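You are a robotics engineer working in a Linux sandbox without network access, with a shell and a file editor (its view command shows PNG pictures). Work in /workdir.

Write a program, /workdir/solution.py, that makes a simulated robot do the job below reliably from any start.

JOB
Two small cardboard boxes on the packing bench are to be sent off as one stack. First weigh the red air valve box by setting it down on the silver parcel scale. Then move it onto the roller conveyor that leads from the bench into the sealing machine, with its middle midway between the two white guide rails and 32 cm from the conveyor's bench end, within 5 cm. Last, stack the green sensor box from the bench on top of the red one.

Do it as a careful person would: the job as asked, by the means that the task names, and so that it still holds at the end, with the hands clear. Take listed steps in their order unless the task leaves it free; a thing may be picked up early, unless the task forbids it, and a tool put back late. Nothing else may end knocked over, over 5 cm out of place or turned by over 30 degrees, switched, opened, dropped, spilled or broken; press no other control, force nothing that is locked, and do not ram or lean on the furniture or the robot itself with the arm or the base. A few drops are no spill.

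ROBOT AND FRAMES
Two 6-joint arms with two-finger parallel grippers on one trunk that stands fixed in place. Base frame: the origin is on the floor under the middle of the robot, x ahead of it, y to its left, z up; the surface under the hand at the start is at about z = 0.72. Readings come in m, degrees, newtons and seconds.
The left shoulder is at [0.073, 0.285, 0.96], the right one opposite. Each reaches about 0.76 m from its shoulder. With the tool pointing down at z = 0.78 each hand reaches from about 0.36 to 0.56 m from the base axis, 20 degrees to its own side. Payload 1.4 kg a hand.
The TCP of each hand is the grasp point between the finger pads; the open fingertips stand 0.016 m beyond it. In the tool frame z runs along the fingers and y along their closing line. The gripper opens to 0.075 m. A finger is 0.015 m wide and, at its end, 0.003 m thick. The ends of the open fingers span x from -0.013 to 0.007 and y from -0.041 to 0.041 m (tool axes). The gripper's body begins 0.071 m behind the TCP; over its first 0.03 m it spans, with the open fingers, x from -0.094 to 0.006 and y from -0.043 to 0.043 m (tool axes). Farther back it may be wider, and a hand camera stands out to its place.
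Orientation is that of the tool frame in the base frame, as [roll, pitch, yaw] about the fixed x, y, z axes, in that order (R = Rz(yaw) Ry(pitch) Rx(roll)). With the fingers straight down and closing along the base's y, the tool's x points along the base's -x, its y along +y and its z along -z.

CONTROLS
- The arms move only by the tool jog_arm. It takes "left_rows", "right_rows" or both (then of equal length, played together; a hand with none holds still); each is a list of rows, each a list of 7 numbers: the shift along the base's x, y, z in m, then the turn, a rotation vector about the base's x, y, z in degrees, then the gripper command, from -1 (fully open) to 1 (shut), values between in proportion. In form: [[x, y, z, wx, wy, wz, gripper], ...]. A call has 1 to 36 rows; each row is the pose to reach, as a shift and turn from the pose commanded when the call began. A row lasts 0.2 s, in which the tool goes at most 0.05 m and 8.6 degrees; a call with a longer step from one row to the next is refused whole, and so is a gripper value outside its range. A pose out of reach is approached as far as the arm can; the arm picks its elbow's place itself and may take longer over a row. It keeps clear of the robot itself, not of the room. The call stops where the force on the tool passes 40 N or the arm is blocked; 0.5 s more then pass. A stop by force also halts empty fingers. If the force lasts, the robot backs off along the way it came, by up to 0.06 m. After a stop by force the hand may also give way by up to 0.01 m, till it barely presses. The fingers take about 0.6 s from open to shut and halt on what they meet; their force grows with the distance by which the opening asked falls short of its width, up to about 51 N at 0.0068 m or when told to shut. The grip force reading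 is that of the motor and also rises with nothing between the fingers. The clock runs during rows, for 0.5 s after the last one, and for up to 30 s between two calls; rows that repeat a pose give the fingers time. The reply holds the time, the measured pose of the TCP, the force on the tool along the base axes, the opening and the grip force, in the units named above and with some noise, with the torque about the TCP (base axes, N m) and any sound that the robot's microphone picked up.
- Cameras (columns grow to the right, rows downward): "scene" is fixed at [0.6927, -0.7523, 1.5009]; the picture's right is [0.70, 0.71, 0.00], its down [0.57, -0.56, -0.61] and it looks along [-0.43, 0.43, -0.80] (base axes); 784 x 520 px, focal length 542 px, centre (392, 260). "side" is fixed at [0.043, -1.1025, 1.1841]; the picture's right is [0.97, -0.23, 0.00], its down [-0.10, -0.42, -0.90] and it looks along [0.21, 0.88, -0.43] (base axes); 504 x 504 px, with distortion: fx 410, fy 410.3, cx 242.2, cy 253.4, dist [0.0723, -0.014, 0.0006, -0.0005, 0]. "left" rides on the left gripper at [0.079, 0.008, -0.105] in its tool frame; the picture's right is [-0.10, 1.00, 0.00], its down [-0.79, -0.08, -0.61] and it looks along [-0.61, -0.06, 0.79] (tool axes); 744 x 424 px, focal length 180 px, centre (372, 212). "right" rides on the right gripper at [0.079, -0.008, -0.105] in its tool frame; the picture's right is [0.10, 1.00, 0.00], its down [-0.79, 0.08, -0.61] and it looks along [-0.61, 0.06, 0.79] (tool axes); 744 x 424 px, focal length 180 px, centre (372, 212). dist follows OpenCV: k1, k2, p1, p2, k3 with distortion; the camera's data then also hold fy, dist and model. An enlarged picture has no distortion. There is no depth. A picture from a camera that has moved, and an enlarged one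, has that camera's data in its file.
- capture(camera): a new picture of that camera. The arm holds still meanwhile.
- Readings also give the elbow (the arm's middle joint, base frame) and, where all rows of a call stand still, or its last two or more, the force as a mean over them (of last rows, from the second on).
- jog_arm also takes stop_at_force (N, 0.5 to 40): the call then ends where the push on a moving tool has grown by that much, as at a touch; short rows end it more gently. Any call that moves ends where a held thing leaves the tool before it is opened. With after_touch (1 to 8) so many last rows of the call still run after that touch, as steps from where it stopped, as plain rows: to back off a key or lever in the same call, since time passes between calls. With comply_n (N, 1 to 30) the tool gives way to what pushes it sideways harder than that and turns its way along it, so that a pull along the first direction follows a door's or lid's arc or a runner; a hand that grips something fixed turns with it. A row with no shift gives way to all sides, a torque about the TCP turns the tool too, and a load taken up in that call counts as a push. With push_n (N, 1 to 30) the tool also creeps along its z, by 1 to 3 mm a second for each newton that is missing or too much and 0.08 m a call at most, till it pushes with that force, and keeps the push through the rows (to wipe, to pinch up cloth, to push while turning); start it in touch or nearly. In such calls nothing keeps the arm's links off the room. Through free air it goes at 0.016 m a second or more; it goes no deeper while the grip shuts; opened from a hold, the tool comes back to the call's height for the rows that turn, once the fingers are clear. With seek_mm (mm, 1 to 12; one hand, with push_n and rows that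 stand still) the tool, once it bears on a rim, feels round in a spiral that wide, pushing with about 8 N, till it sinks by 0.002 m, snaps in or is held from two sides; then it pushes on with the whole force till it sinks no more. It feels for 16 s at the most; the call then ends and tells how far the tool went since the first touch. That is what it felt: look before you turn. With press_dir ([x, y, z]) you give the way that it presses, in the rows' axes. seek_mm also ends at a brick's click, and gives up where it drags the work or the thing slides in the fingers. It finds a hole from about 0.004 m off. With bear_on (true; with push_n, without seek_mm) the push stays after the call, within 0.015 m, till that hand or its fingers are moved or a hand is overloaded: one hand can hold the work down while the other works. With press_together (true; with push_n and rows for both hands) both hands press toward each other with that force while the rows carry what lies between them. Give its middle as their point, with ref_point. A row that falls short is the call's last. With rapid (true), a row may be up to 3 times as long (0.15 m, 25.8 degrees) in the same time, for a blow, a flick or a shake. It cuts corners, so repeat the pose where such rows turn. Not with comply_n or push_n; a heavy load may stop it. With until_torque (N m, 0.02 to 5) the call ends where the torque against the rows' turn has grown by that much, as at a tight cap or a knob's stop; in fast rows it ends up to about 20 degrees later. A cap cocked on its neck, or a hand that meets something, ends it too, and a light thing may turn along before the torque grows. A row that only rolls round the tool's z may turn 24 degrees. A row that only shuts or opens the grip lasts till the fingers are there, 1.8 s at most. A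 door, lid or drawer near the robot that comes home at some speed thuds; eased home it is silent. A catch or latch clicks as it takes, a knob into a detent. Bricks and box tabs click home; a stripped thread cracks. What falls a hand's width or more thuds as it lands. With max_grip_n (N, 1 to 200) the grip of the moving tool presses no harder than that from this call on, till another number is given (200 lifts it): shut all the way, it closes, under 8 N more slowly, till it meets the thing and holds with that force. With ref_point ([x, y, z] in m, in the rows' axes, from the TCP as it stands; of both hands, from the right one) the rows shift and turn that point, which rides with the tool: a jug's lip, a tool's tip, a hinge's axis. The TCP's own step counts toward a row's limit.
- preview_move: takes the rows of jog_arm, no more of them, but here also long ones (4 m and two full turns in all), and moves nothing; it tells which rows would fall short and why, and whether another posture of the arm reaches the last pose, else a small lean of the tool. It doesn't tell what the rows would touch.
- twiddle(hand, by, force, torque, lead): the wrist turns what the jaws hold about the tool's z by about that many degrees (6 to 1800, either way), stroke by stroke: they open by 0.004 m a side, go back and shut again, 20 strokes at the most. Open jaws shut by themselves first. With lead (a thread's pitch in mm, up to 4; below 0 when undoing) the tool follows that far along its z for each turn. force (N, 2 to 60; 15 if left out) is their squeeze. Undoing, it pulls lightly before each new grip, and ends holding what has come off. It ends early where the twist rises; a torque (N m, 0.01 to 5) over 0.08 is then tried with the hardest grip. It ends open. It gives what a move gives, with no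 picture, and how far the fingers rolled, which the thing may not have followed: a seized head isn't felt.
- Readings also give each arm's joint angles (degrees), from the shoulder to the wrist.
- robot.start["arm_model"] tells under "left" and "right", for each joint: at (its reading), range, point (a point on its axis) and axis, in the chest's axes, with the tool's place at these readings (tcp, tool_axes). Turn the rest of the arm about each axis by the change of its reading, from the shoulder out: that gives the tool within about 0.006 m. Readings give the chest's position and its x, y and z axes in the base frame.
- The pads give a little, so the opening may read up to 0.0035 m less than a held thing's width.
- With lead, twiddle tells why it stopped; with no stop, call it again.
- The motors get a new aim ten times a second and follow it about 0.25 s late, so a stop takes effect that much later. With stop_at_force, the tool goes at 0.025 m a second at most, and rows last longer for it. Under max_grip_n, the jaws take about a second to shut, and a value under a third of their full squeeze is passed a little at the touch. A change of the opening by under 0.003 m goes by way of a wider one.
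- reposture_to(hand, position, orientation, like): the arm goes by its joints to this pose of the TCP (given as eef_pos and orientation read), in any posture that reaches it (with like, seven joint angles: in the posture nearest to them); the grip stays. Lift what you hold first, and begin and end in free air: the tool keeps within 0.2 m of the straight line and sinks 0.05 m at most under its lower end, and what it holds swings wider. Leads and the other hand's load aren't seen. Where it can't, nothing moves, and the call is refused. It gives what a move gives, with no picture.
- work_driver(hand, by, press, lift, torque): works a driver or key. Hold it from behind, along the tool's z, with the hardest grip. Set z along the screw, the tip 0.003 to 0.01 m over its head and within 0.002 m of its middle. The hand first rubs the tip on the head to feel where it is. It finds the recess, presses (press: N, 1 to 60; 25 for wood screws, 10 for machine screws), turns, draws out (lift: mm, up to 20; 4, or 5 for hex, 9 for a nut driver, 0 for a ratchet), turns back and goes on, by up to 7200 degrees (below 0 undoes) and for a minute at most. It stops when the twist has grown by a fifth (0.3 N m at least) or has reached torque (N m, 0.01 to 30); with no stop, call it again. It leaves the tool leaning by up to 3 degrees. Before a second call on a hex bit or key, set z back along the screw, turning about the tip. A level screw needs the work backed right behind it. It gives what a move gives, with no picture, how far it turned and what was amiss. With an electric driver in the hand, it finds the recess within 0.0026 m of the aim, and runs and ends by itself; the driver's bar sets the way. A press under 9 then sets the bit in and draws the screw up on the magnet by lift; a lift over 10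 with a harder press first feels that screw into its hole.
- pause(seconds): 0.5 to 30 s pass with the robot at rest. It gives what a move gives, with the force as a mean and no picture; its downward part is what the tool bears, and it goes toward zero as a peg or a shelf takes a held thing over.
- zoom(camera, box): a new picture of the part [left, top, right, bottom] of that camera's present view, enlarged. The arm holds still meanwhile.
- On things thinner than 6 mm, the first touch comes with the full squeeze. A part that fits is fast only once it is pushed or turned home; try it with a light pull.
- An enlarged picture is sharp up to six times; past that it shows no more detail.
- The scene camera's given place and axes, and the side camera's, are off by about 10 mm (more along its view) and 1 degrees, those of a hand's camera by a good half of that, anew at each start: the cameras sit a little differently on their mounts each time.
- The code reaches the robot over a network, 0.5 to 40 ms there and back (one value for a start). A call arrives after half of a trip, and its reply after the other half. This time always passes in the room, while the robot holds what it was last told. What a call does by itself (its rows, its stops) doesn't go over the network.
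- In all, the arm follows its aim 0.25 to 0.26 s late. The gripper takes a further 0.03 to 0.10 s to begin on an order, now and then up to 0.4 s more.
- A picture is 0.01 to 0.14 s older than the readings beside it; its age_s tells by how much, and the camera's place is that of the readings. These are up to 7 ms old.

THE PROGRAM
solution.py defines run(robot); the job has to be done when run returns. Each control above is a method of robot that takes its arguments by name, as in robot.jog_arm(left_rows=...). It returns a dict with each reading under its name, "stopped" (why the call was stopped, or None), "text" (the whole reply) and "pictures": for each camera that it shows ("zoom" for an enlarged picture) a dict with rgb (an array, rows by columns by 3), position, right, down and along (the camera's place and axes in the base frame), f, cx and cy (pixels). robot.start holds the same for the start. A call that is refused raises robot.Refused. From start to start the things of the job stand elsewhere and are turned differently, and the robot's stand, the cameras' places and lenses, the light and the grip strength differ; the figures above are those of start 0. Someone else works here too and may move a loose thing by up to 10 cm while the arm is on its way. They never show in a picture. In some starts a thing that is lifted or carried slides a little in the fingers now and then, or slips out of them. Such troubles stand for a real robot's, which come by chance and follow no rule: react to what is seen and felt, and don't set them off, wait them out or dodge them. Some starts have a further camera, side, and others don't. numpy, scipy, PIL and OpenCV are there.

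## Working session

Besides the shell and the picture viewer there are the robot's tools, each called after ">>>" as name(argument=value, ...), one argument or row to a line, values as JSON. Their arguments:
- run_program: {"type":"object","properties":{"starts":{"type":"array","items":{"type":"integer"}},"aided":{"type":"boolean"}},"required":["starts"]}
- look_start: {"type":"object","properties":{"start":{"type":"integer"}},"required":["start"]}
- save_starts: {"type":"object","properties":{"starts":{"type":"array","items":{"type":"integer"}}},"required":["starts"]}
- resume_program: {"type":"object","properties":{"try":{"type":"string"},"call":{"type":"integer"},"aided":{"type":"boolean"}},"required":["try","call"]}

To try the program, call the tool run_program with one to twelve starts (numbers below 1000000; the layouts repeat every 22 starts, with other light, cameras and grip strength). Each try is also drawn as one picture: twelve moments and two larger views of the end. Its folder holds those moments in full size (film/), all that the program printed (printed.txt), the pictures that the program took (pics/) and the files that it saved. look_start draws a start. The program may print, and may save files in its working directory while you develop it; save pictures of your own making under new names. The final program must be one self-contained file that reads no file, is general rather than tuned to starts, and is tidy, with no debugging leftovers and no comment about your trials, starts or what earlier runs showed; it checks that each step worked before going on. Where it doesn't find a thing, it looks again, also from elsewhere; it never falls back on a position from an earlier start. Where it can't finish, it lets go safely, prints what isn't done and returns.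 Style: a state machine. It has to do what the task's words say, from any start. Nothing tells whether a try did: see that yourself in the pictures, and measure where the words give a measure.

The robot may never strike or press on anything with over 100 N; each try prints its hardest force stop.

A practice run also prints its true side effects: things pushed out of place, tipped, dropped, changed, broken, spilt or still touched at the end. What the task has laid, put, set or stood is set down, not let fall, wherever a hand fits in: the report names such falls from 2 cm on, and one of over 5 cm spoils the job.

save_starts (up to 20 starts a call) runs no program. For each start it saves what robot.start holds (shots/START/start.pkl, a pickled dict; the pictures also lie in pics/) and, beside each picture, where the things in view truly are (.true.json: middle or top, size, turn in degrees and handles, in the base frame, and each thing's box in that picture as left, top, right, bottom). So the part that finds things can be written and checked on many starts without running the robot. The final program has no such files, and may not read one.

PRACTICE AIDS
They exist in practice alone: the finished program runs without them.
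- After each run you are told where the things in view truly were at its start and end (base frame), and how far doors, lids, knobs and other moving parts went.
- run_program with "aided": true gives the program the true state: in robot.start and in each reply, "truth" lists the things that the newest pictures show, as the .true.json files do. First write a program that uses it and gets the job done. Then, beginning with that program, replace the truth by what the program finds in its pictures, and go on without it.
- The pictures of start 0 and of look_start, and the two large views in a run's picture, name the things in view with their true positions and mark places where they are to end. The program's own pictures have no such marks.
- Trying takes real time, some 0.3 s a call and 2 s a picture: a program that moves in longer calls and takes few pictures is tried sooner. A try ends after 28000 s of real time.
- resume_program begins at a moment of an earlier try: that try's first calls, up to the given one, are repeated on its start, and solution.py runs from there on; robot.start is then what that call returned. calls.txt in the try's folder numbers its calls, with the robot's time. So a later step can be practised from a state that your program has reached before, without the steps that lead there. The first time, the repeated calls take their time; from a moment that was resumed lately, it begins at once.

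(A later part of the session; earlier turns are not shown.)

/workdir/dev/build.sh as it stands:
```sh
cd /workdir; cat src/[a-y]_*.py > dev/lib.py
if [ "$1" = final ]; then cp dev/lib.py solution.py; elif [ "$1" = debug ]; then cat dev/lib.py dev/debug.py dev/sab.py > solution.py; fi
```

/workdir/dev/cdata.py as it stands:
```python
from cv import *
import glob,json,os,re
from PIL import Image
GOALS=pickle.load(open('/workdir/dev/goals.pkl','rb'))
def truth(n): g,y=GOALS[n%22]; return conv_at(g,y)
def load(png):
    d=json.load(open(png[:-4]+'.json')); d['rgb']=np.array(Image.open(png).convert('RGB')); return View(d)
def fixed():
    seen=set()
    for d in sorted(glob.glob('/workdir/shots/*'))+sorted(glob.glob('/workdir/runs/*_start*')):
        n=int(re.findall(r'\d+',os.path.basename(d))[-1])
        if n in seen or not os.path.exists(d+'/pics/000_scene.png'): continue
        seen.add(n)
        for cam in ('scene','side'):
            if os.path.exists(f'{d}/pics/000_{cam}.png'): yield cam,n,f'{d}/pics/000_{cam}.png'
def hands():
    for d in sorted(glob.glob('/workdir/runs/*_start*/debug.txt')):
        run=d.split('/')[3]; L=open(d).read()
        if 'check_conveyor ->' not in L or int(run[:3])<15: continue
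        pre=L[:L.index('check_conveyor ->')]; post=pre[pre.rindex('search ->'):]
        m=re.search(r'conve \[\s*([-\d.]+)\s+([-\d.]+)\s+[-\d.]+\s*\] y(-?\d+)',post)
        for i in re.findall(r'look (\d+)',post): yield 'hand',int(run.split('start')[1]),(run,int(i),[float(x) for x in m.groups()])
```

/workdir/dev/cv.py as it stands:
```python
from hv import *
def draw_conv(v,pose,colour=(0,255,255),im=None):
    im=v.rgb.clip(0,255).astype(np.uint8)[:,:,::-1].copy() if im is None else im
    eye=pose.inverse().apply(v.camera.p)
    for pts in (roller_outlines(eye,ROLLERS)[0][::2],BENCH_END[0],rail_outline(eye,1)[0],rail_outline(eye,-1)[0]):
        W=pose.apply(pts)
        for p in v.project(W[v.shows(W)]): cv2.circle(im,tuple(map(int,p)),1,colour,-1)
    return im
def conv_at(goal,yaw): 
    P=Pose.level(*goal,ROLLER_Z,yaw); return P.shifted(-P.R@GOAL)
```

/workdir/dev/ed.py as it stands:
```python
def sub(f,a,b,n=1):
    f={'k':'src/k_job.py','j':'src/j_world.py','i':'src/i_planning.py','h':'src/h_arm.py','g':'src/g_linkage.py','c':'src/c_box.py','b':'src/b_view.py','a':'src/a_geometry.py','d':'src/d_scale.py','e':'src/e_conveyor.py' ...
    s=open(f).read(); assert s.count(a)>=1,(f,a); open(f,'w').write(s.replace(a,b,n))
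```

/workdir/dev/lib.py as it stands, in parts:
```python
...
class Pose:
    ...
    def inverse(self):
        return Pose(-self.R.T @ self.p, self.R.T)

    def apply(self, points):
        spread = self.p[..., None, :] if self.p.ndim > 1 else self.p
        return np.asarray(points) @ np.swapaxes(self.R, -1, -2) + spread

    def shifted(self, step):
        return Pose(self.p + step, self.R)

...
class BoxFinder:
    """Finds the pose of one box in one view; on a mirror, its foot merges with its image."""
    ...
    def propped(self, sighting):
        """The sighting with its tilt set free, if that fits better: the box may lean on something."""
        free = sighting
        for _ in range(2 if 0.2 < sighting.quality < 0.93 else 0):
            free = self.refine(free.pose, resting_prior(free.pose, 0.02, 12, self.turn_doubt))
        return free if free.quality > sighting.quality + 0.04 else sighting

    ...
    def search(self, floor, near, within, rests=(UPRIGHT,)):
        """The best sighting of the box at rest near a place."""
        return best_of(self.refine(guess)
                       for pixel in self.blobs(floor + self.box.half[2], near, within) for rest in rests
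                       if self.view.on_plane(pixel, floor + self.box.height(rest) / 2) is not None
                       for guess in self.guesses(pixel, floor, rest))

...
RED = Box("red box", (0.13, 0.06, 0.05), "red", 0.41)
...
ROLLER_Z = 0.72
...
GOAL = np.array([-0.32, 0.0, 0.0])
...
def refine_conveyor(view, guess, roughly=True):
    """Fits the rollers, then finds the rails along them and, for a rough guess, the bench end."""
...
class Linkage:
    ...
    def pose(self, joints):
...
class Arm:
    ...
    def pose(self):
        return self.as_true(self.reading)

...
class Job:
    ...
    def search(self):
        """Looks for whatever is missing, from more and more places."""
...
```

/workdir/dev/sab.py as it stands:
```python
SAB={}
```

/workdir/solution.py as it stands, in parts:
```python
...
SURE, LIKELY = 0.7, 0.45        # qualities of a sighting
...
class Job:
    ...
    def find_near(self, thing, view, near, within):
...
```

```bash
cd /workdir && cat > dev/t_q2.py <<'EOF'
from cdata import *
import sys
from multiprocessing import Pool
def one(d):
    run=d.split('/')[3]; n=int(run.split('start')[1]); out=[]
    if n<1000: return out
    for cam in ('scene','side'):
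        fs=sorted(glob.glob(f'{d}/pics/*_{cam}.png'))
        fs=[f for f in fs if int(os.path.basename(f)[:3])>40]
        if not fs: continue
        v=load(fs[0]); T=truth(n).shifted(np.array([0.008,-0.01,0]))
        c=refine_conveyor(v,T)
        F=BoxFinder(RED,v); r=F.propped(F.search(ROLLER_Z,T.apply(GOAL),0.08))
        e=c.pose.inverse().apply(r.pose.p)[:2]-GOAL[:2] if r.pose is not None else np.full(2,np.nan)
        out.append((run,cam,c.quality,r.quality,*(e*1000)))
    return out
if __name__=='__main__':
    ds=[d for d in sorted(glob.glob('/workdir/runs/*_start*')) if int(d.split('/')[3][:3])>=32]
    R=sum(Pool(2).map(one,ds),[])
    for r in sorted(R,key=lambda r:r[2]): print(r[0],r[1],'%.2f %.2f %5.0f %5.0f'%r[2:])
EOF
sh dev/build.sh && cd dev && time python t_q2.py | head -40
```

```text
033_start1047 scene 0.36 0.98     9   -17
033_start1045 side 0.37 0.98    20   -20
033_start1045 scene 0.45 0.95     9    -7
042_start1042 scene 0.48 1.00    28     7
042_start1042 side 0.51 1.00    21    11
039_start1082 scene 0.59 0.96     1    -2
035_start1112 side 0.59 0.98     1   -12
042_start1082 scene 0.60 0.95    -0     1
039_start1082 side 0.61 0.99     8    -3
038_start1082 scene 0.61 0.96     2     3
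035_start1111 scene 0.61 0.94     4     3
042_start1082 side 0.61 0.99     8    -0
038_start1082 side 0.62 0.99     9     2
039_start1088 scene 0.64 0.93   -17   -24
039_start1051 scene 0.65 0.96    -0   -15
042_start1051 scene 0.65 0.96    -0   -14
038_start1094 scene 0.67 0.99    10     3
035_start1117 scene 0.67 0.99     2   -18
035_start1120 scene 0.67 0.99     5     3
042_start1068 scene 0.68 0.84    -1    -8
035_start1111 side 0.68 0.99     5     7
033_start1047 side 0.69 0.99    14   -10
038_start1050 scene 0.70 0.93    20    13
035_start1114 scene 0.71 0.89     7    -5
038_start1112 scene 0.71 0.00   nan   nan
039_start1056 scene 0.71 0.95    -7    -7
039_start1058 scene 0.71 0.95    15     4
035_start1115 scene 0.72 0.95    12     0
034_start1104 scene 0.73 0.85     7   -42
033_start1104 scene 0.74 0.86     6    -6
036_start1112 scene 0.74 0.92     2     1
035_start1112 scene 0.75 0.94     3    -8
039_start1112 scene 0.75 0.92     3    -1
035_start1118 scene 0.76 0.98     6    -2
038_start1070 scene 0.77 0.97    -2    -4
042_start1011 scene 0.77 0.94    -3    -9
034_start1070 scene 0.77 0.95    -3    39
042_start1043 scene 0.79 0.98    18     4
038_start1043 scene 0.79 0.98    18     4
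035_start1121 side 0.80 0.99     7     5
real	0m12.883s
user	0m24.308s
sys	0m0.231s
```

```bash
cd /workdir && rm -rf src_v7 && cp -r src src_v7 && python - <<'EOF'
import sys; sys.path.insert(0,'dev')
from ed import sub
sub('k','red = self.find_near(RED, view, place, 0.06)','red = self.find_near(RED, view, place, 0.09)')
sub('k','if red.quality < LIKELY or conveyor.quality < 0.6:','if min(red.quality, conveyor.quality) < LIKELY:')
EOF
python dev/mksab.py; sh dev/build.sh final; wc -l solution.py; awk 'length>104' solution.py; grep -n -i "open(\|pickle\|truth\|debug\|start [0-9]\|trial\|TODO" solution.py; python -m pyflakes solution.py 2>&1 | head; cat src/a_geometry.py src/f_fingers.py src/g_linkage.py
```

```text
1995 solution.py
python3.13: No module named pyflakes
"""Weigh the red box, set it on the conveyor and stack the green box on it.

The program is a state machine (class Job).  Fixed cameras give a first idea of where things
are; every grasp and every placing is then aimed with the camera of the hand that does it.
Lengths are in metres and angles in degrees, in the base frame unless said otherwise.
"""
import itertools
from collections import Counter
from dataclasses import dataclass

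import cv2
import numpy as np
from scipy import ndimage
from scipy.spatial.transform import Rotation

X, Y, Z = np.eye(3)
BENCH_Z = 0.722


# ------------------------------------------------------------------------------------ geometry

def unit(v):
    return np.asarray(v, float) / np.linalg.norm(v)


def turn(rotvec):
    """Rotation matrices of rotation vectors in degrees."""
    matrices = Rotation.from_rotvec(np.reshape(rotvec, (-1, 3)), degrees=True).as_matrix()
    return matrices.reshape(np.shape(rotvec) + (3,))


def rotated(R, v):
    return (R @ v[..., None])[..., 0]


def rotvec(R):
    return Rotation.from_matrix(R).as_rotvec(degrees=True)


def angle_between(a, b):
    return np.degrees(np.arccos(np.clip(unit(a) @ unit(b), -1, 1)))


def shortest_turn(a, b):
    """The smallest rotation that takes direction a to direction b."""
    axis = np.cross(a, b)
    if np.linalg.norm(axis) < 1e-9:
        return np.eye(3)
    return turn(unit(axis) * angle_between(a, b))


def heading(v):
    v = np.asarray(v)
    return np.degrees(np.arctan2(v[..., 1], v[..., 0]))


def wrap(angle, period=360.0):
    return (angle + period / 2) % period - period / 2


def flat_distance(a, b):
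    return float(np.hypot(a[0] - b[0], a[1] - b[1]))


class Pose:
    """A place p and a rotation R, or arrays of them."""

    def __init__(self, p, R):
        self.p, self.R = np.array(p, float), np.array(R, float)

    @staticmethod
    def level(x, y, z, yaw):
        return Pose([x, y, z], turn(Z * yaw))

    @staticmethod
    def stack(poses):
        return Pose([pose.p for pose in poses], [pose.R for pose in poses])

    def __getitem__(self, index):
        return Pose(self.p[index], self.R[index])

    def __matmul__(self, other):
        return Pose(self.p + rotated(self.R, other.p), self.R @ other.R)

    def inverse(self):
        return Pose(-self.R.T @ self.p, self.R.T)

    def apply(self, points):
        spread = self.p[..., None, :] if self.p.ndim > 1 else self.p
        return np.asarray(points) @ np.swapaxes(self.R, -1, -2) + spread

    def shifted(self, step):
        return Pose(self.p + step, self.R)

    def turned(self, R, about):
        return Pose(about + R @ (self.p - about), R @ self.R)

    @property
    def yaw(self):
        return heading(self.R[..., 0])

    @property
    def lean(self):
        return angle_between(self.R[:, 2], Z)

    def is_near(self, other, length, angle):
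        return (np.linalg.norm(self.p - other.p) < length
                and np.linalg.norm(rotvec(self.R @ other.R.T)) < angle)


HOME = Pose.level(0, 0, 0, 0)
HALF_TURN = Pose.level(0, 0, 0, 180)


def levelling(pose):
    """The smallest rotation that stands one of a pose's axes upright."""
    return shortest_turn(max(np.vstack([pose.R.T, -pose.R.T]), key=lambda axis: axis[2]), Z)


def rectangle(centre, half_a, half_b):
    centre, a, b = (np.asarray(v, float) for v in (centre, half_a, half_b))
    return np.array([centre - a - b, centre + a - b, centre + a + b, centre - a + b])


# ------------------------------------------------------------------------------------- fingers

# The outline of a finger as its camera sees it: (tool x, distance from the pad, tool z).
FINGER_EDGE = np.array([
    [-42.5, 1, -33], [-33.5, 1, -19], [-23, 1, -2], [-13, 1, 10], [-8.5, 1, 15], [2.5, 1, 15.5],
    [3.5, 3, 15], [3.5, 7, -4], [3.5, 9, -13], [3.5, 14.5, -28], [3.5, 24, -50], [3.5, 26, -56]]) / 1000
FINGER_FOOT = np.array([[0.005, 0.025, -0.075], [-0.06, 0, -0.075], [-0.09, 0, -0.047]])
GRIPPER_FRONT = rectangle([-0.044, 0, -0.066], 0.05 * X, 0.046 * Y)


def on_finger(points, side, opening):
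    return (points + [0, opening / 2, 0]) * [1, side, 1]


def hide_hand(view, tool, opening):
    """Marks the pixels of a hand camera's view that show its own gripper."""
    for side in (-1, 1):
        for part in (FINGER_EDGE[1:9], np.vstack([FINGER_EDGE[[0, 1, 8, 9, 10, 11]], FINGER_FOOT])):
            view.hide(tool.apply(on_finger(part, side, opening)))
    view.hide(tool.apply(np.vstack([GRIPPER_FRONT, GRIPPER_FRONT - 0.08 * Z])))


def fit_fingers(view, opening):
    """The pose of the dark fingers in a view whose camera is given in the tool's frame."""
    points, outward = [], []
    for side in (-1, 1):
        edge = on_finger(FINGER_EDGE, side, opening)
        pixels = view.project(edge)
        for i in (0, 1, 2, 3, 6, 7, 8, 9):
            normal = side * unit(pixels[i + 1] - pixels[i])[::-1] * [1, -1]
            points += [edge[i] + share * (edge[i + 1] - edge[i]) for share in (0.1, 0.3, 0.5, 0.7, 0.9)]
            outward += [normal] * 5
    points, outward = np.array(points), np.array(outward)
    darkness = -60 * np.log(cv2.GaussianBlur(view.grey, (0, 0), 0.7) + 10)
    shifts = np.array(list(itertools.product(np.arange(-0.018, 0.0181, 0.0015), repeat=3)))
    pixels = view.project(points + shifts[:, None])
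    contrast = View.sample(darkness, pixels - 2 * outward) - View.sample(darkness, pixels + 2 * outward)
    guess = Pose(shifts[np.argmax(np.clip(contrast, -15, 40).sum(axis=1))], np.eye(3))

    def measure(pose, reach):
        offsets, drop = find_edges(darkness, view.project(pose.apply(points)), outward, reach)
        yield points, outward, offsets, np.clip((drop - 5) / 20, 0, 1)

    return Sighting(*fit_edges(view, guess, measure, (4, 3, 3),
                               lambda pose: np.append(rotvec(pose.R) / 0.3, pose.p / 0.01)))


# ---------------------------------------------------------------------------------------- arms

FULLY_OPEN = 0.075
GRIP_FORCE, GUARD_FORCE, TOUCH_FORCE = 30, 30, 8
MOST_TILT, MOST_SAG = 9, 0.022                  # how far a hand may hang off its readings
DOWN = np.diag([-1.0, 1.0, -1.0])               # fingers down, closing along y
WRIST_TO_TCP = np.array([0.044, 0.0, 0.1663])   # in tool axes
SHOULDER_OFFSET, UPPER_ARM, FOREARM, WRIST_LINK = 0.02, 0.264, 0.2522, 0.074
FOREARM_BEND = np.arctan2(0.06, 0.245)
JOINT_LOW = np.array([-140, -80, 0, -84, 8, -110])
JOINT_HIGH = np.array([140, 112, 168, 84, 172, 110])


class Linkage:
    """The kinematics of one arm.  Joint angles count as the right arm's do."""

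    def __init__(self, base):
        self.base = np.array(base, float)

    def solve(self, pose):
        """Joint angles for tool poses, and how far the arm is from being stretched."""
        def dot(a, b):
            return np.sum(a * b, axis=-1)

        wrist = pose.p - pose.R @ WRIST_TO_TCP - self.base
        azimuth = np.arctan2(wrist[..., 1], wrist[..., 0])
        out = np.stack([np.cos(azimuth), np.sin(azimuth), 0 * azimuth], axis=-1)
        across = np.cross(Z, out)
        x, z = pose.R[..., 0], pose.R[..., 2]
        lean = np.arctan2(dot(z, out), -z[..., 2])
        r = dot(wrist, out) - WRIST_LINK * np.sin(lean) - SHOULDER_OFFSET
        h = wrist[..., 2] + WRIST_LINK * np.cos(lean)
        span = np.hypot(r, h)
        bend = np.arccos(np.clip(
            (span ** 2 - UPPER_ARM ** 2 - FOREARM ** 2) / (2 * UPPER_ARM * FOREARM), -1, 1))
        shoulder = np.arctan2(r, h) - np.arctan2(FOREARM * np.sin(bend),
                                                 UPPER_ARM + FOREARM * np.cos(bend))
        elbow = bend + FOREARM_BEND
        inward = -np.cos(lean)[..., None] * out - np.sin(lean)[..., None] * Z
        joints = [azimuth, shoulder, elbow, np.pi - lean - shoulder - elbow,
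                  np.arccos(np.clip(dot(z, across), -1, 1)),
                  np.arctan2(dot(np.cross(inward, x), z), dot(inward, x))]
        return np.degrees(np.stack(joints, axis=-1)), UPPER_ARM + FOREARM - span

    def pose(self, joints):
        azimuth, shoulder, elbow, wrist, swing, roll = joints
        upper = turn(Y * shoulder)
        fore = turn(Y * (shoulder + elbow - np.degrees(FOREARM_BEND)))
        hand = turn(Y * (shoulder + elbow + wrist))
        R = hand @ turn(X * (swing - 90)) @ turn(Z * roll)
        p = (SHOULDER_OFFSET * X + UPPER_ARM * upper[:, 2] + FOREARM * fore[:, 2]
             + WRIST_LINK * hand[:, 2] + R @ WRIST_TO_TCP)
        return Pose(self.base, turn(Z * azimuth)) @ Pose(p, R)

    def spare(self, pose):
        """The reach to spare at tool poses; below zero where they cannot be taken."""
        joints, slack = self.solve(pose)
        return np.where(np.all((joints > JOINT_LOW) & (joints < JOINT_HIGH), axis=-1), slack, -1.0)

    def within_reach(self, pose, spare):
        """The pose, drawn toward the shoulder if it lies too far out, and down if too high."""
        most = np.clip(flat_distance(self.base, pose.p) - 0.3, 0.001, 0.2)
        inward = np.outer(np.arange(0, most, 0.005), unit((self.base - pose.p) * [1, 1, 0]))
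        for drop in np.arange(0, max(pose.p[2] - 0.85, 0.001), 0.01):
            options = Pose(pose.p + inward - drop * Z, np.tile(pose.R, (len(inward), 1, 1)))
            feasible = self.spare(options) >= spare
            if feasible.any():
                return options[feasible.argmax()]
        return options[0]

    def sweep(self, start, end):
        """Poses from start to end by way of the joints, at an evenly changing height."""
        first, last = (self.solve(pose)[0] for pose in (start, end))
        shares = np.linspace(0, 1, 3 + int(np.abs(last - first).max() / 4))[1:-1]
        poses = [self.pose(first + share * (last - first)) for share in shares]
        for pose, share in zip(poses, shares):
            pose.p[2] = start.p[2] + share * (end.p[2] - start.p[2])
        return [self.within_reach(pose, 0.002) for pose in poses] + [end]
```

```bash
cd /workdir && sed -n 40,200p src/b_view.py; cat src/c_box.py src/d_scale.py
```

```text
            return None
        return self.camera.p + ray * (z - self.camera.p[2]) / ray[2]

    def shows(self, points, margin=0):
        pixels = self.project(points)
        inside = np.all((pixels >= margin) & (pixels <= self.size - 1 - margin), axis=-1)
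        return inside & (self.depth(points) > 0.02)

    @staticmethod
    def sample(image, pixels):
        """Values of an image at a two-dimensional array of pixels."""
        pixels = np.clip(pixels, -1e4, 1e4).astype(np.float32)
        return cv2.remap(image, pixels, None, cv2.INTER_LINEAR, borderMode=cv2.BORDER_REPLICATE)

    def plan(self, frame, radius, cell):
        """The picture laid onto a square in a frame's xy plane, and the cells that are seen."""
        ticks = np.arange(-round(radius / cell), round(radius / cell) + 1) * cell
        x, y = np.meshgrid(ticks, ticks)
        points = frame.apply(np.stack([x, y, 0 * x], axis=-1))
        pixels = self.project(points)
        seen = self.shows(points, 2) & (self.sample(self.hidden.astype(np.float32), pixels) < 0.5)
        blur = np.clip(0.4 * cell * self.f / np.linalg.norm(frame.p - self.camera.p), 0.3, 5)
        return self.sample(cv2.GaussianBlur(self.rgb, (0, 0), blur), pixels), seen

    def sees(self, points, margin):
        """Which points lie in the picture and are not hidden."""
        u, v = np.clip(np.rint(self.project(points)), 0, self.size - 1).astype(int).T
        return self.shows(points, margin) & ~self.hidden[v, u]

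    def hide(self, points):
        """Marks the pixels behind a convex body as hidden."""
        pixels = np.clip(self.project(points), -5e3, 5e3).astype(np.int32)
        mask = cv2.fillConvexPoly(np.zeros(self.grey.shape, np.uint8), cv2.convexHull(pixels), 1)
        self.hidden = self.hidden | (cv2.dilate(mask, np.ones((7, 7), np.uint8)) > 0)


def find_edges(image, pixels, outward, reach, kind="drop", width=2):
    """Along each outward direction, the offset and strength of the best drop, step or valley."""
    offsets = np.arange(-(reach + width), reach + width + 0.25, 0.5)
    along = outward[:, ::-1] * [1, -1]
    line = pixels[:, None] + offsets[None, :, None] * outward[:, None]
    profile = sum(View.sample(image, line + side * along[:, None]) for side in (-1, 0, 1)) / 3
    taps = np.arange(-2 * width, 2 * width + 1) / 2
    bell = np.exp(-2 * (taps / width) ** 2)
    kernel = bell.mean() - bell if kind == "valley" else -taps * bell
    drop = ndimage.correlate1d(profile, 2 * kernel / np.abs(kernel).sum(), axis=1, mode="nearest")
    drop = np.abs(drop) if kind == "step" else drop
    liking = np.where(np.abs(offsets) <= reach, 1 - 0.4 * (offsets / reach) ** 2, 0)
    best = np.clip(np.argmax(drop * liking, axis=1), 1, len(offsets) - 2)
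    before, peak, after = (drop[np.arange(len(best)), best + k] for k in (-1, 0, 1))
    fine = np.clip((after - before) / np.maximum(2 * (2 * peak - before - after), 1e-6), -1, 1)
    return offsets[best] + fine / 2, peak


NO_EDGES = np.zeros((0, 3)), np.zeros((0, 2)), np.zeros(0), np.zeros(0)


def fit_edges(view, pose, measure, reaches, prior):
    """Move a pose until its model's edges lie on the picture's.

    measure(pose, reach) yields model points, outward directions in the picture, the offsets at
    which the edges were seen and weights.  prior(pose) gives residuals in standard deviations.
    Returns the pose and the share of the edge points that agree with it.
    """
    def nudged(pose, step):
        return Pose(pose.p + step[:3] / 1000, turn(step[3:]) @ pose.R)

    agreement = 0.0
    for reach in reaches:
        points, outward, offsets, weights = map(np.concatenate, zip(*measure(pose, reach), NO_EDGES))
        if np.count_nonzero(weights) < 10:
            return pose, 0.0
        seen = np.sum(view.project(pose.apply(points)) * outward, axis=1) + offsets

        def errors(pose):
            edge = np.sum(view.project(pose.apply(points)) * outward, axis=1) - seen
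            return np.concatenate([edge, prior(pose)])

        for spread in (reach / 2, reach / 4, max(reach / 8, 0.5)):
            error = errors(pose)
            slope = np.array([errors(nudged(pose, d)) - error for d in np.eye(6) * 0.05]).T / 0.05
            weight = np.ones(len(error))
            weight[:len(seen)] = weights / (1 + (error[:len(seen)] / spread) ** 2) / (2 * spread) ** 2
            normal = slope.T @ (slope * weight[:, None]) + 1e-4 * np.eye(6)
            pose = nudged(pose, -np.linalg.solve(normal, slope.T @ (weight * error)))
        agreement = np.mean((np.abs(errors(pose)[:len(seen)]) < 1.5) & (weights > 0.1))
    return pose, float(agreement)


def outline_points(view, pose, corners, spacing):
    """Points along the outline of a convex model polygon, and their outward directions."""
    pixels = view.project(pose.apply(corners))
    points, outward = [], []
    for i in range(len(corners)):
        side = pixels[i] - pixels[i - 1]
        length = np.linalg.norm(side)
        if length < 1.5:
            continue
        normal = np.array([side[1], -side[0]]) / length
        normal *= np.sign(normal @ (pixels[i] - pixels.mean(axis=0))) or 1
        count = int(np.clip(length / spacing, 1, 40))
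        for share in (np.arange(count) + 1) / (count + 1):
            points.append(corners[i - 1] + share * (corners[i] - corners[i - 1]))
            outward.append(normal)
    return np.array(points).reshape(-1, 3), np.array(outward).reshape(-1, 2)


def edges_across(view, pose, points, normals, reach, kind, image=None, width=2):
    """Measures the edges at model points, given the normals that lie in the model's surface."""
    keep = view.sees(pose.apply(points), 4)
    points, normals = points[keep], normals[keep]
    if not keep.any():
        return NO_EDGES
    pixels = view.project(pose.apply(points))
    along = view.project(pose.apply(points + 0.002 * np.cross(normals, Z))) - pixels
    outward = along[:, ::-1] * [1, -1] / np.linalg.norm(along, axis=1, keepdims=True)
    beyond = view.project(pose.apply(points + 0.002 * normals)) - pixels
    outward *= np.sign(np.sum(outward * beyond, axis=1, keepdims=True))
    image = view.grey if image is None else image
    offsets, strength = find_edges(image, pixels, outward, reach, kind, width)
    return points, outward, offsets, np.clip((strength - 2) / 10, 0, 1)


def line_points(start, end, normal, count):
    return np.linspace(start, end, count), np.tile(np.asarray(normal, float), (count, 1))


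def resting_prior(guess, height_doubt, tilt_doubt, turn_doubt=np.inf):
    """Holds a pose to the height, the tilt and the turn of a guess, and leaves the rest free."""
    def residuals(pose):
        change = np.degrees(pose.R @ guess.R.T)
        return np.array([*change[:2, 2] / tilt_doubt, change[1, 0] / turn_doubt,
                         (pose.p[2] - guess.p[2]) / height_doubt])

    return residuals


@dataclass
class Sighting:
    pose: Pose
    quality: float      # 0 to 1: how well the model matches the picture


NOT_SEEN = Sighting(None, 0.0)


def best_of(sightings):
    return max(sightings, key=lambda sighting: sighting.quality, default=NOT_SEEN)


# --------------------------------------------------------------------------------------- boxes

WHITE, COLOUR = 1, 2
UPRIGHT = np.eye(3)
FALLEN = [turn(spin) for spin in (X * 90, X * -90, X * 180, Y * 90, Y * -90)]
WEDGED = [turn(axis * angle) @ rest     # with an edge down between two rollers
          for axis, rest in ((X, UPRIGHT), (Y, UPRIGHT), (Y, FALLEN[0]))
          for angle in range(45, 360, 90)]


class Box:
    """A white box with a coloured bottom, coloured ends, and a band along its top and each side."""

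    def __init__(self, name, size, channel, top_band):
        self.name, self.size, self.channel = name, np.array(size), channel
        a, b, c = self.half = self.size / 2
        self.corners = np.array(list(itertools.product((-a, a), (-b, b), (-c, c))))
        band, side = top_band * b, 0.3 * c
        self.patches = [
            (COLOUR, Z, rectangle([0, b - band, c], a * X, band * Y)),
            (WHITE, Z, rectangle([0, -band, c], a * X, (b - band) * Y)),
            (COLOUR, -Z, rectangle([0, 0, -c], a * X, b * Y))]
        for s in (-1, 1):
            self.patches += [
                (COLOUR, s * X, rectangle([s * a, 0, 0], b * Y, c * Z)),
                (COLOUR, s * Y, rectangle([0, s * b, c - side], a * X, side * Z)),
                (WHITE, s * Y, rectangle([0, s * b, -side], a * X, (c - side) * Z))]

    def height(self, R):
        return float(np.abs(R[2]) @ self.size)

    def resting(self, pose):
        """The box's frame with z up and x along the longer level side, and its half sizes there."""
        up = np.argmax(np.abs(pose.R[2]))
        x, z = pose.R[:, 1 if up == 0 else 0], pose.R[:, up] * np.sign(pose.R[2, up])
        frame = Pose(pose.p, np.array([x, np.cross(z, x), z]).T)
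        return frame, np.abs(frame.R.T @ pose.R) @ self.half

    def chroma(self, view):
        """How strongly each pixel has the box's colour, and how much it takes to be sure of that."""
        r, g, b = cv2.split(cv2.GaussianBlur(view.rgb, (0, 0), 0.6))
        if self.channel == "red":
            return np.maximum(r - g - np.abs(g - b), 0), np.minimum(0.17 * (r + g) + 4, 45)
        return np.maximum(np.minimum(g - r, 1.6 * (g - b)), 0), np.minimum(0.11 * (r + g) + 4, 19)

    def facing(self, view, pose, least=0.0):
        """The patches that are turned toward the camera, by at least that cosine."""
        eye = pose.inverse().apply(view.camera.p)
        return [patch for patch in self.patches if patch[1] @ unit(eye - patch[2].mean(axis=0)) > least]

    def draw(self, view, pose, shape, corner=(0, 0), scale=1.0):
        """The labels WHITE and COLOUR in a window of the picture."""
        labels = np.zeros(shape, np.uint8)
        for label, _, corners in sorted(self.facing(view, pose), key=lambda patch: patch[0]):
            pixels = (view.project(pose.apply(corners)) - corner + 0.5) * scale - 0.5
            cv2.fillConvexPoly(labels, (np.clip(pixels, -2e4, 2e4) * 16).astype(np.int32), label,
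                               shift=4)
        return labels


class BoxFinder:
    """Finds the pose of one box in one view; on a mirror, its foot merges with its image."""

    def __init__(self, box, view, on_mirror=False):
        self.box, self.view, self.on_mirror = box, view, on_mirror
        self.hidden, self.turn_doubt = view.hidden, 2 if on_mirror else np.inf
        self.chroma, sure = box.chroma(view)
        self.mask, self.tinted = (      # white lettering pales a band or cuts holes in it
            ndimage.binary_fill_holes(ndimage.binary_closing(self.chroma > least, np.ones((3, 3))))
            & ~self.hidden for least in (sure, 0.3 * sure))
        self.evened = 25 * np.minimum(self.chroma / sure, 1.5)      # without shading or lettering
        self.evened[ndimage.binary_erosion(self.mask, iterations=2)] = 25 * 1.5

    def overlap(self, pose):
        pixels = self.view.project(pose.apply(self.box.corners))
        pad = 0.15 * np.ptp(pixels, axis=0).max()
        low = np.clip(pixels.min(axis=0) - pad, 0, self.view.size).astype(int)
        high = np.clip(pixels.max(axis=0) + pad, 0, self.view.size).astype(int)
        if min(high - low) < 4:
            return 0.0
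        step = max(1, int(max(high - low) / 120))
        window = np.s_[low[1]:high[1]:step, low[0]:high[0]:step]
        seen = self.mask[window]
        frame = seen.shape, low - (step - 1) / 2, 1 / step
        labels = self.box.draw(self.view, pose, *frame)
        if self.on_mirror:
            image = self.box.draw(self.view, pose.shifted(-self.box.height(pose.R) * Z), *frame)
            seen = seen & ((labels > 0) | (image == 0))
        drawn = (labels == COLOUR) & ~self.hidden[window]
        common = np.count_nonzero(drawn & self.tinted[window])
        return min(common, 3 * np.count_nonzero(drawn & seen)) / max(np.count_nonzero(drawn | seen), 1)

    def measure(self, pose, reach):
        view = self.view
        labels = self.box.draw(view, pose, self.mask.shape)
        for label, _, corners in self.box.facing(view, pose, 0.08):
            points, outward = outline_points(view, pose, corners, 4)
            keep = view.shows(pose.apply(points), 4)
            if self.on_mirror and label == COLOUR:
                keep &= points[:, 2] > 0.001 - self.box.half[2]
            points, outward = points[keep], outward[keep]
            pixels = view.project(pose.apply(points))
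            u, v = np.rint(pixels + 2 * outward).astype(int).T
            keep = (labels[v, u] < label) & ~self.hidden[v, u]
            if not keep.any():
                continue
            points, outward, pixels = points[keep], outward[keep], pixels[keep]
            if label == COLOUR:
                image = self.chroma if reach <= 4 else self.evened
                offsets, drop = find_edges(image, pixels, outward, reach)
                weights = np.clip((drop - 3) / 12, 0, 1)
            else:
                offsets, drop = find_edges(view.grey, pixels, outward, min(reach, 4), "step")
                weights = np.clip((drop - 2) / 12, 0, 1) * (0.5 if reach <= 4 else 0.11)
            yield points, outward, offsets, weights

    def refine(self, guess, prior=None):
        prior = prior or resting_prior(guess, *self.view.doubt, self.turn_doubt)
        extent = np.ptp(self.view.project(guess.apply(self.box.corners)), axis=0).max()
        reaches = [max(share * extent, 3) for share in (0.12, 0.08, 0.05, 0.03, 0.02)] + [3]
        pose, agreement = fit_edges(self.view, guess, self.measure, reaches, prior)
        if flat_distance(pose.p, guess.p) > self.box.size[0]:
            return Sighting(guess, 0.0)
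        return Sighting(pose, self.overlap(pose) * agreement)

    def propped(self, sighting):
        """The sighting with its tilt set free, if that fits better: the box may lean on something."""
        free = sighting
        for _ in range(2 if 0.2 < sighting.quality < 0.93 else 0):
            free = self.refine(free.pose, resting_prior(free.pose, 0.02, 12, self.turn_doubt))
        return free if free.quality > sighting.quality + 0.04 else sighting

    def blobs(self, z, near, within):
        """Pixel centres of the groups of coloured spots that may belong to the box."""
        count, _, stats, centres = cv2.connectedComponentsWithStats(self.mask.astype(np.uint8))
        spots = []
        for i in range(1, count):
            place = self.view.on_plane(centres[i], z)
            if place is not None and flat_distance(place, near) < within:
                area = stats[i, cv2.CC_STAT_AREA] * (self.view.depth(place) / self.view.f) ** 2
                if 1e-4 < area < 0.08:
                    spots.append((stats[i, cv2.CC_STAT_AREA], centres[i], place))
        groups = []
        for area, centre, place in sorted(spots, key=lambda spot: -spot[0]):
            for group in groups:
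                if flat_distance(place, group[0][2]) < 0.7 * self.box.size[0]:
                    group.append((area, centre, place))
                    break
            else:
                groups.append([(area, centre, place)])
        return [np.average([s[1] for s in g], 0, [s[0] for s in g]) for g in groups[:5]]

    def guesses(self, pixel, floor, rest):
        """The best poses, by overlap, of a box that rests on a floor and shows at a pixel."""
        view, z = self.view, floor + self.box.height(rest) / 2
        first = view.on_plane(pixel, z)
        scale = min(1.0, 36 * view.depth(first) / (view.f * self.box.size[0]))
        corner = pixel - 56 / scale
        shrink = np.array([[scale, 0, 0], [0, scale, 0]])
        shrink[:, 2] = (0.5 - corner) * scale - 0.5
        seen, visible = (cv2.warpAffine(cv2.blur(image.astype(np.float32), (int(1 / scale),) * 2),
                                        shrink, (112, 112)) for image in (self.mask, ~self.hidden))
        ranked = []
        for yaw in range(0, 360, 10):
            pose, score = Pose(first, turn(Z * yaw) @ rest), 0.0
            for slack in (20, 8):
                drawn = self.box.draw(view, pose, seen.shape, corner, scale) == COLOUR
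                drawn = drawn[slack:-slack, slack:-slack].astype(np.float32)
                common = cv2.matchTemplate(seen, drawn, cv2.TM_CCORR)
                either = cv2.matchTemplate(visible, drawn, cv2.TM_CCORR) + seen.sum() - common
                _, score, _, shift = cv2.minMaxLoc(common / np.maximum(either, 1))
                place = view.on_plane(view.project(pose.p) + (np.array(shift) - slack) / scale, z)
                pose = pose if place is None else Pose(place, pose.R)
            ranked.append((score, pose))
        peaks = [r for i, r in enumerate(ranked)
                 if r[0] >= max(ranked[i - 1][0], ranked[(i + 1) % len(ranked)][0], 0.15)]
        return [pose for _, pose in sorted(peaks, key=lambda r: -r[0])[:4]]

    def search(self, floor, near, within, rests=(UPRIGHT,)):
        """The best sighting of the box at rest near a place."""
        return best_of(self.refine(guess)
                       for pixel in self.blobs(floor + self.box.half[2], near, within) for rest in rests
                       if self.view.on_plane(pixel, floor + self.box.height(rest) / 2) is not None
                       for guess in self.guesses(pixel, floor, rest))

    def in_hand(self, tool, expected):
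        """The best sighting of the box between the pads, where it may have slid or swung."""
        def between_pads(pose):
            held = tool.inverse() @ pose
            return np.array([held.p[1] / 0.002, *np.degrees(held.R @ across)[[0, 2]] / 1.5,
                             *(pose.p - expected.p) / 0.02])

        across = np.rint(expected.R.T @ tool.R[:, 1])
        sighting = self.refine(expected, between_pads)
        if sighting.quality > 0.7:
            return sighting
        slid = [expected.turned(turn(tool.R[:, 1] * angle), tool.p).shifted(tool.R @ [x, 0, z])
                for angle in range(-45, 46, 15) for x in np.arange(-0.03, 0.031, 0.01)
                for z in np.arange(-0.01, 0.031, 0.01)]
        likely = sorted(slid, key=self.overlap)[-6:]
        return best_of([sighting] + [self.refine(pose, between_pads) for pose in likely])


RED = Box("red box", (0.13, 0.06, 0.05), "red", 0.41)
GREEN = Box("green box", (0.09, 0.055, 0.04), "green", 0.43)


# --------------------------------------------------------------------------------------- scale

SCALE_Z = BENCH_Z + 0.018
SCALE_HALF = np.array([0.11, 0.085])    # the scale's frame lies in its top, x toward the display
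DISPLAY, DISPLAY_HALF = np.array([0.086, 0.0, 0.0]), np.array([0.012, 0.03])
BUTTON, BUTTON_RADIUS = np.array([0.086, 0.055, 0.0]), 0.0095
PAN = np.array([-0.018, 0.0, 0.0])


def rounded_outline(centre, half, corner, count):
    """Points and normals along the straight parts of a rectangle with rounded corners."""
    a, b = half[0] * X, half[1] * Y
    sides = [line_points(centre + n - t + corner * unit(t), centre + n + t - corner * unit(t),
                         unit(n), count) for n, t in ((a, b), (-a, b), (b, a), (-b, a))]
    return tuple(map(np.concatenate, zip(*sides)))


RING = np.array([turn(Z * angle) @ X for angle in range(0, 360, 30)])
SCALE_EDGES = [rounded_outline(np.zeros(3), SCALE_HALF, 0.02, 24),
               rounded_outline(DISPLAY, DISPLAY_HALF, 0.003, 8),
               (BUTTON + BUTTON_RADIUS * RING, RING)]


def scale_guesses(view, near, within, cell=0.003):
    """The poses at which the scale's edges best match the directions of those in the picture."""
    frame = Pose.level(near[0], near[1], SCALE_Z, 0)
    rgb, seen = view.plan(frame, within + 0.15, cell)
    dx, dy = (cv2.Sobel(np.log(rgb + 20), cv2.CV_32F, *order) / 8 for order in ((1, 0), (0, 1)))
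    power = (dx * dx + dy * dy).sum(axis=2) + 0.03 ** 2
    directions = np.dstack([(dx * dx - dy * dy).sum(axis=2), (2 * dx * dy).sum(axis=2)])
    directions = cv2.GaussianBlur(directions * (seen / power)[..., None], (0, 0), 0.8)
    points, normals = map(np.concatenate, zip(*SCALE_EDGES))
    middle = int(0.14 / cell)
    ranked = []
    for yaw in range(0, 360, 4):
        u, v = np.rint((points @ turn(Z * yaw).T)[:, :2] / cell).astype(int).T + middle
        twice = 2 * (np.arctan2(normals[:, 1], normals[:, 0]) + np.radians(yaw))
        template = np.zeros((2 * middle + 1, 2 * middle + 1, 2), np.float32)
        np.add.at(template, (v, u), np.stack([np.cos(twice), np.sin(twice)], axis=1))
        match = cv2.matchTemplate(directions.astype(np.float32), template, cv2.TM_CCORR)
        _, score, _, place = cv2.minMaxLoc(match)
        x, y = (np.array(place) + middle - len(seen) // 2) * cell
        ranked.append((score, frame @ Pose.level(x, y, 0, yaw)))
    peaks = [r for i, r in enumerate(ranked)
             if r[0] >= max(ranked[i - 1][0], ranked[(i + 1) % len(ranked)][0])]
    return [pose for _, pose in sorted(peaks, key=lambda r: -r[0])[:6]]


def refine_scale(view, guess):
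    def measure(pose, reach):
        for (points, normals), kind, sign in zip(SCALE_EDGES, ("step", "step", "drop"), (1, 1, -1)):
            yield edges_across(view, pose, points, sign * normals, reach, kind)

    per_metre = view.f / view.depth(guess.p)
    reaches = [max(length * per_metre, 2.5) for length in (0.012, 0.008, 0.005, 0.003)]
    return Sighting(*fit_edges(view, guess, measure, reaches, resting_prior(guess, *view.doubt)))


def likeness_to_scale(view, pose):
    """From 0 to 1: whether an outline is mostly seen and holds a green display and a dark button."""
    def colour(points):
        points = points[view.sees(pose.apply(points), 1)]
        if len(points) < 4:
            return None
        return np.median(View.sample(view.rgb, view.project(pose.apply(points))[None])[0], axis=0)

    display = colour(rounded_outline(DISPLAY, 0.8 * DISPLAY_HALF, 0.001, 6)[0])
    button, around = (colour(BUTTON + share * BUTTON_RADIUS * RING) for share in (0.7, 1.5))
    greenness = 0.0 if display is None else 1 - (display[0] + display[2]) / (2 * display[1] + 1)
    darkness = 0.0 if button is None or around is None else 1 - button.sum() / (around.sum() + 1)
    marks = np.clip(greenness / 0.05, 0, 1) * (greenness < 0.25) + np.clip(darkness / 0.25, 0, 1)
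    shown = np.mean(view.sees(pose.apply(SCALE_EDGES[0][0]), 2))
    return min(marks / 1.3, 1) * min(shown / 0.6, 1)


def find_scale(view, near, within):
    fits = [refine_scale(view, guess) for guess in scale_guesses(view, near, within)
            if view.shows(guess.p)]
    return best_of(Sighting(fit.pose, fit.quality * likeness_to_scale(view, fit.pose)) for fit in fits)
```

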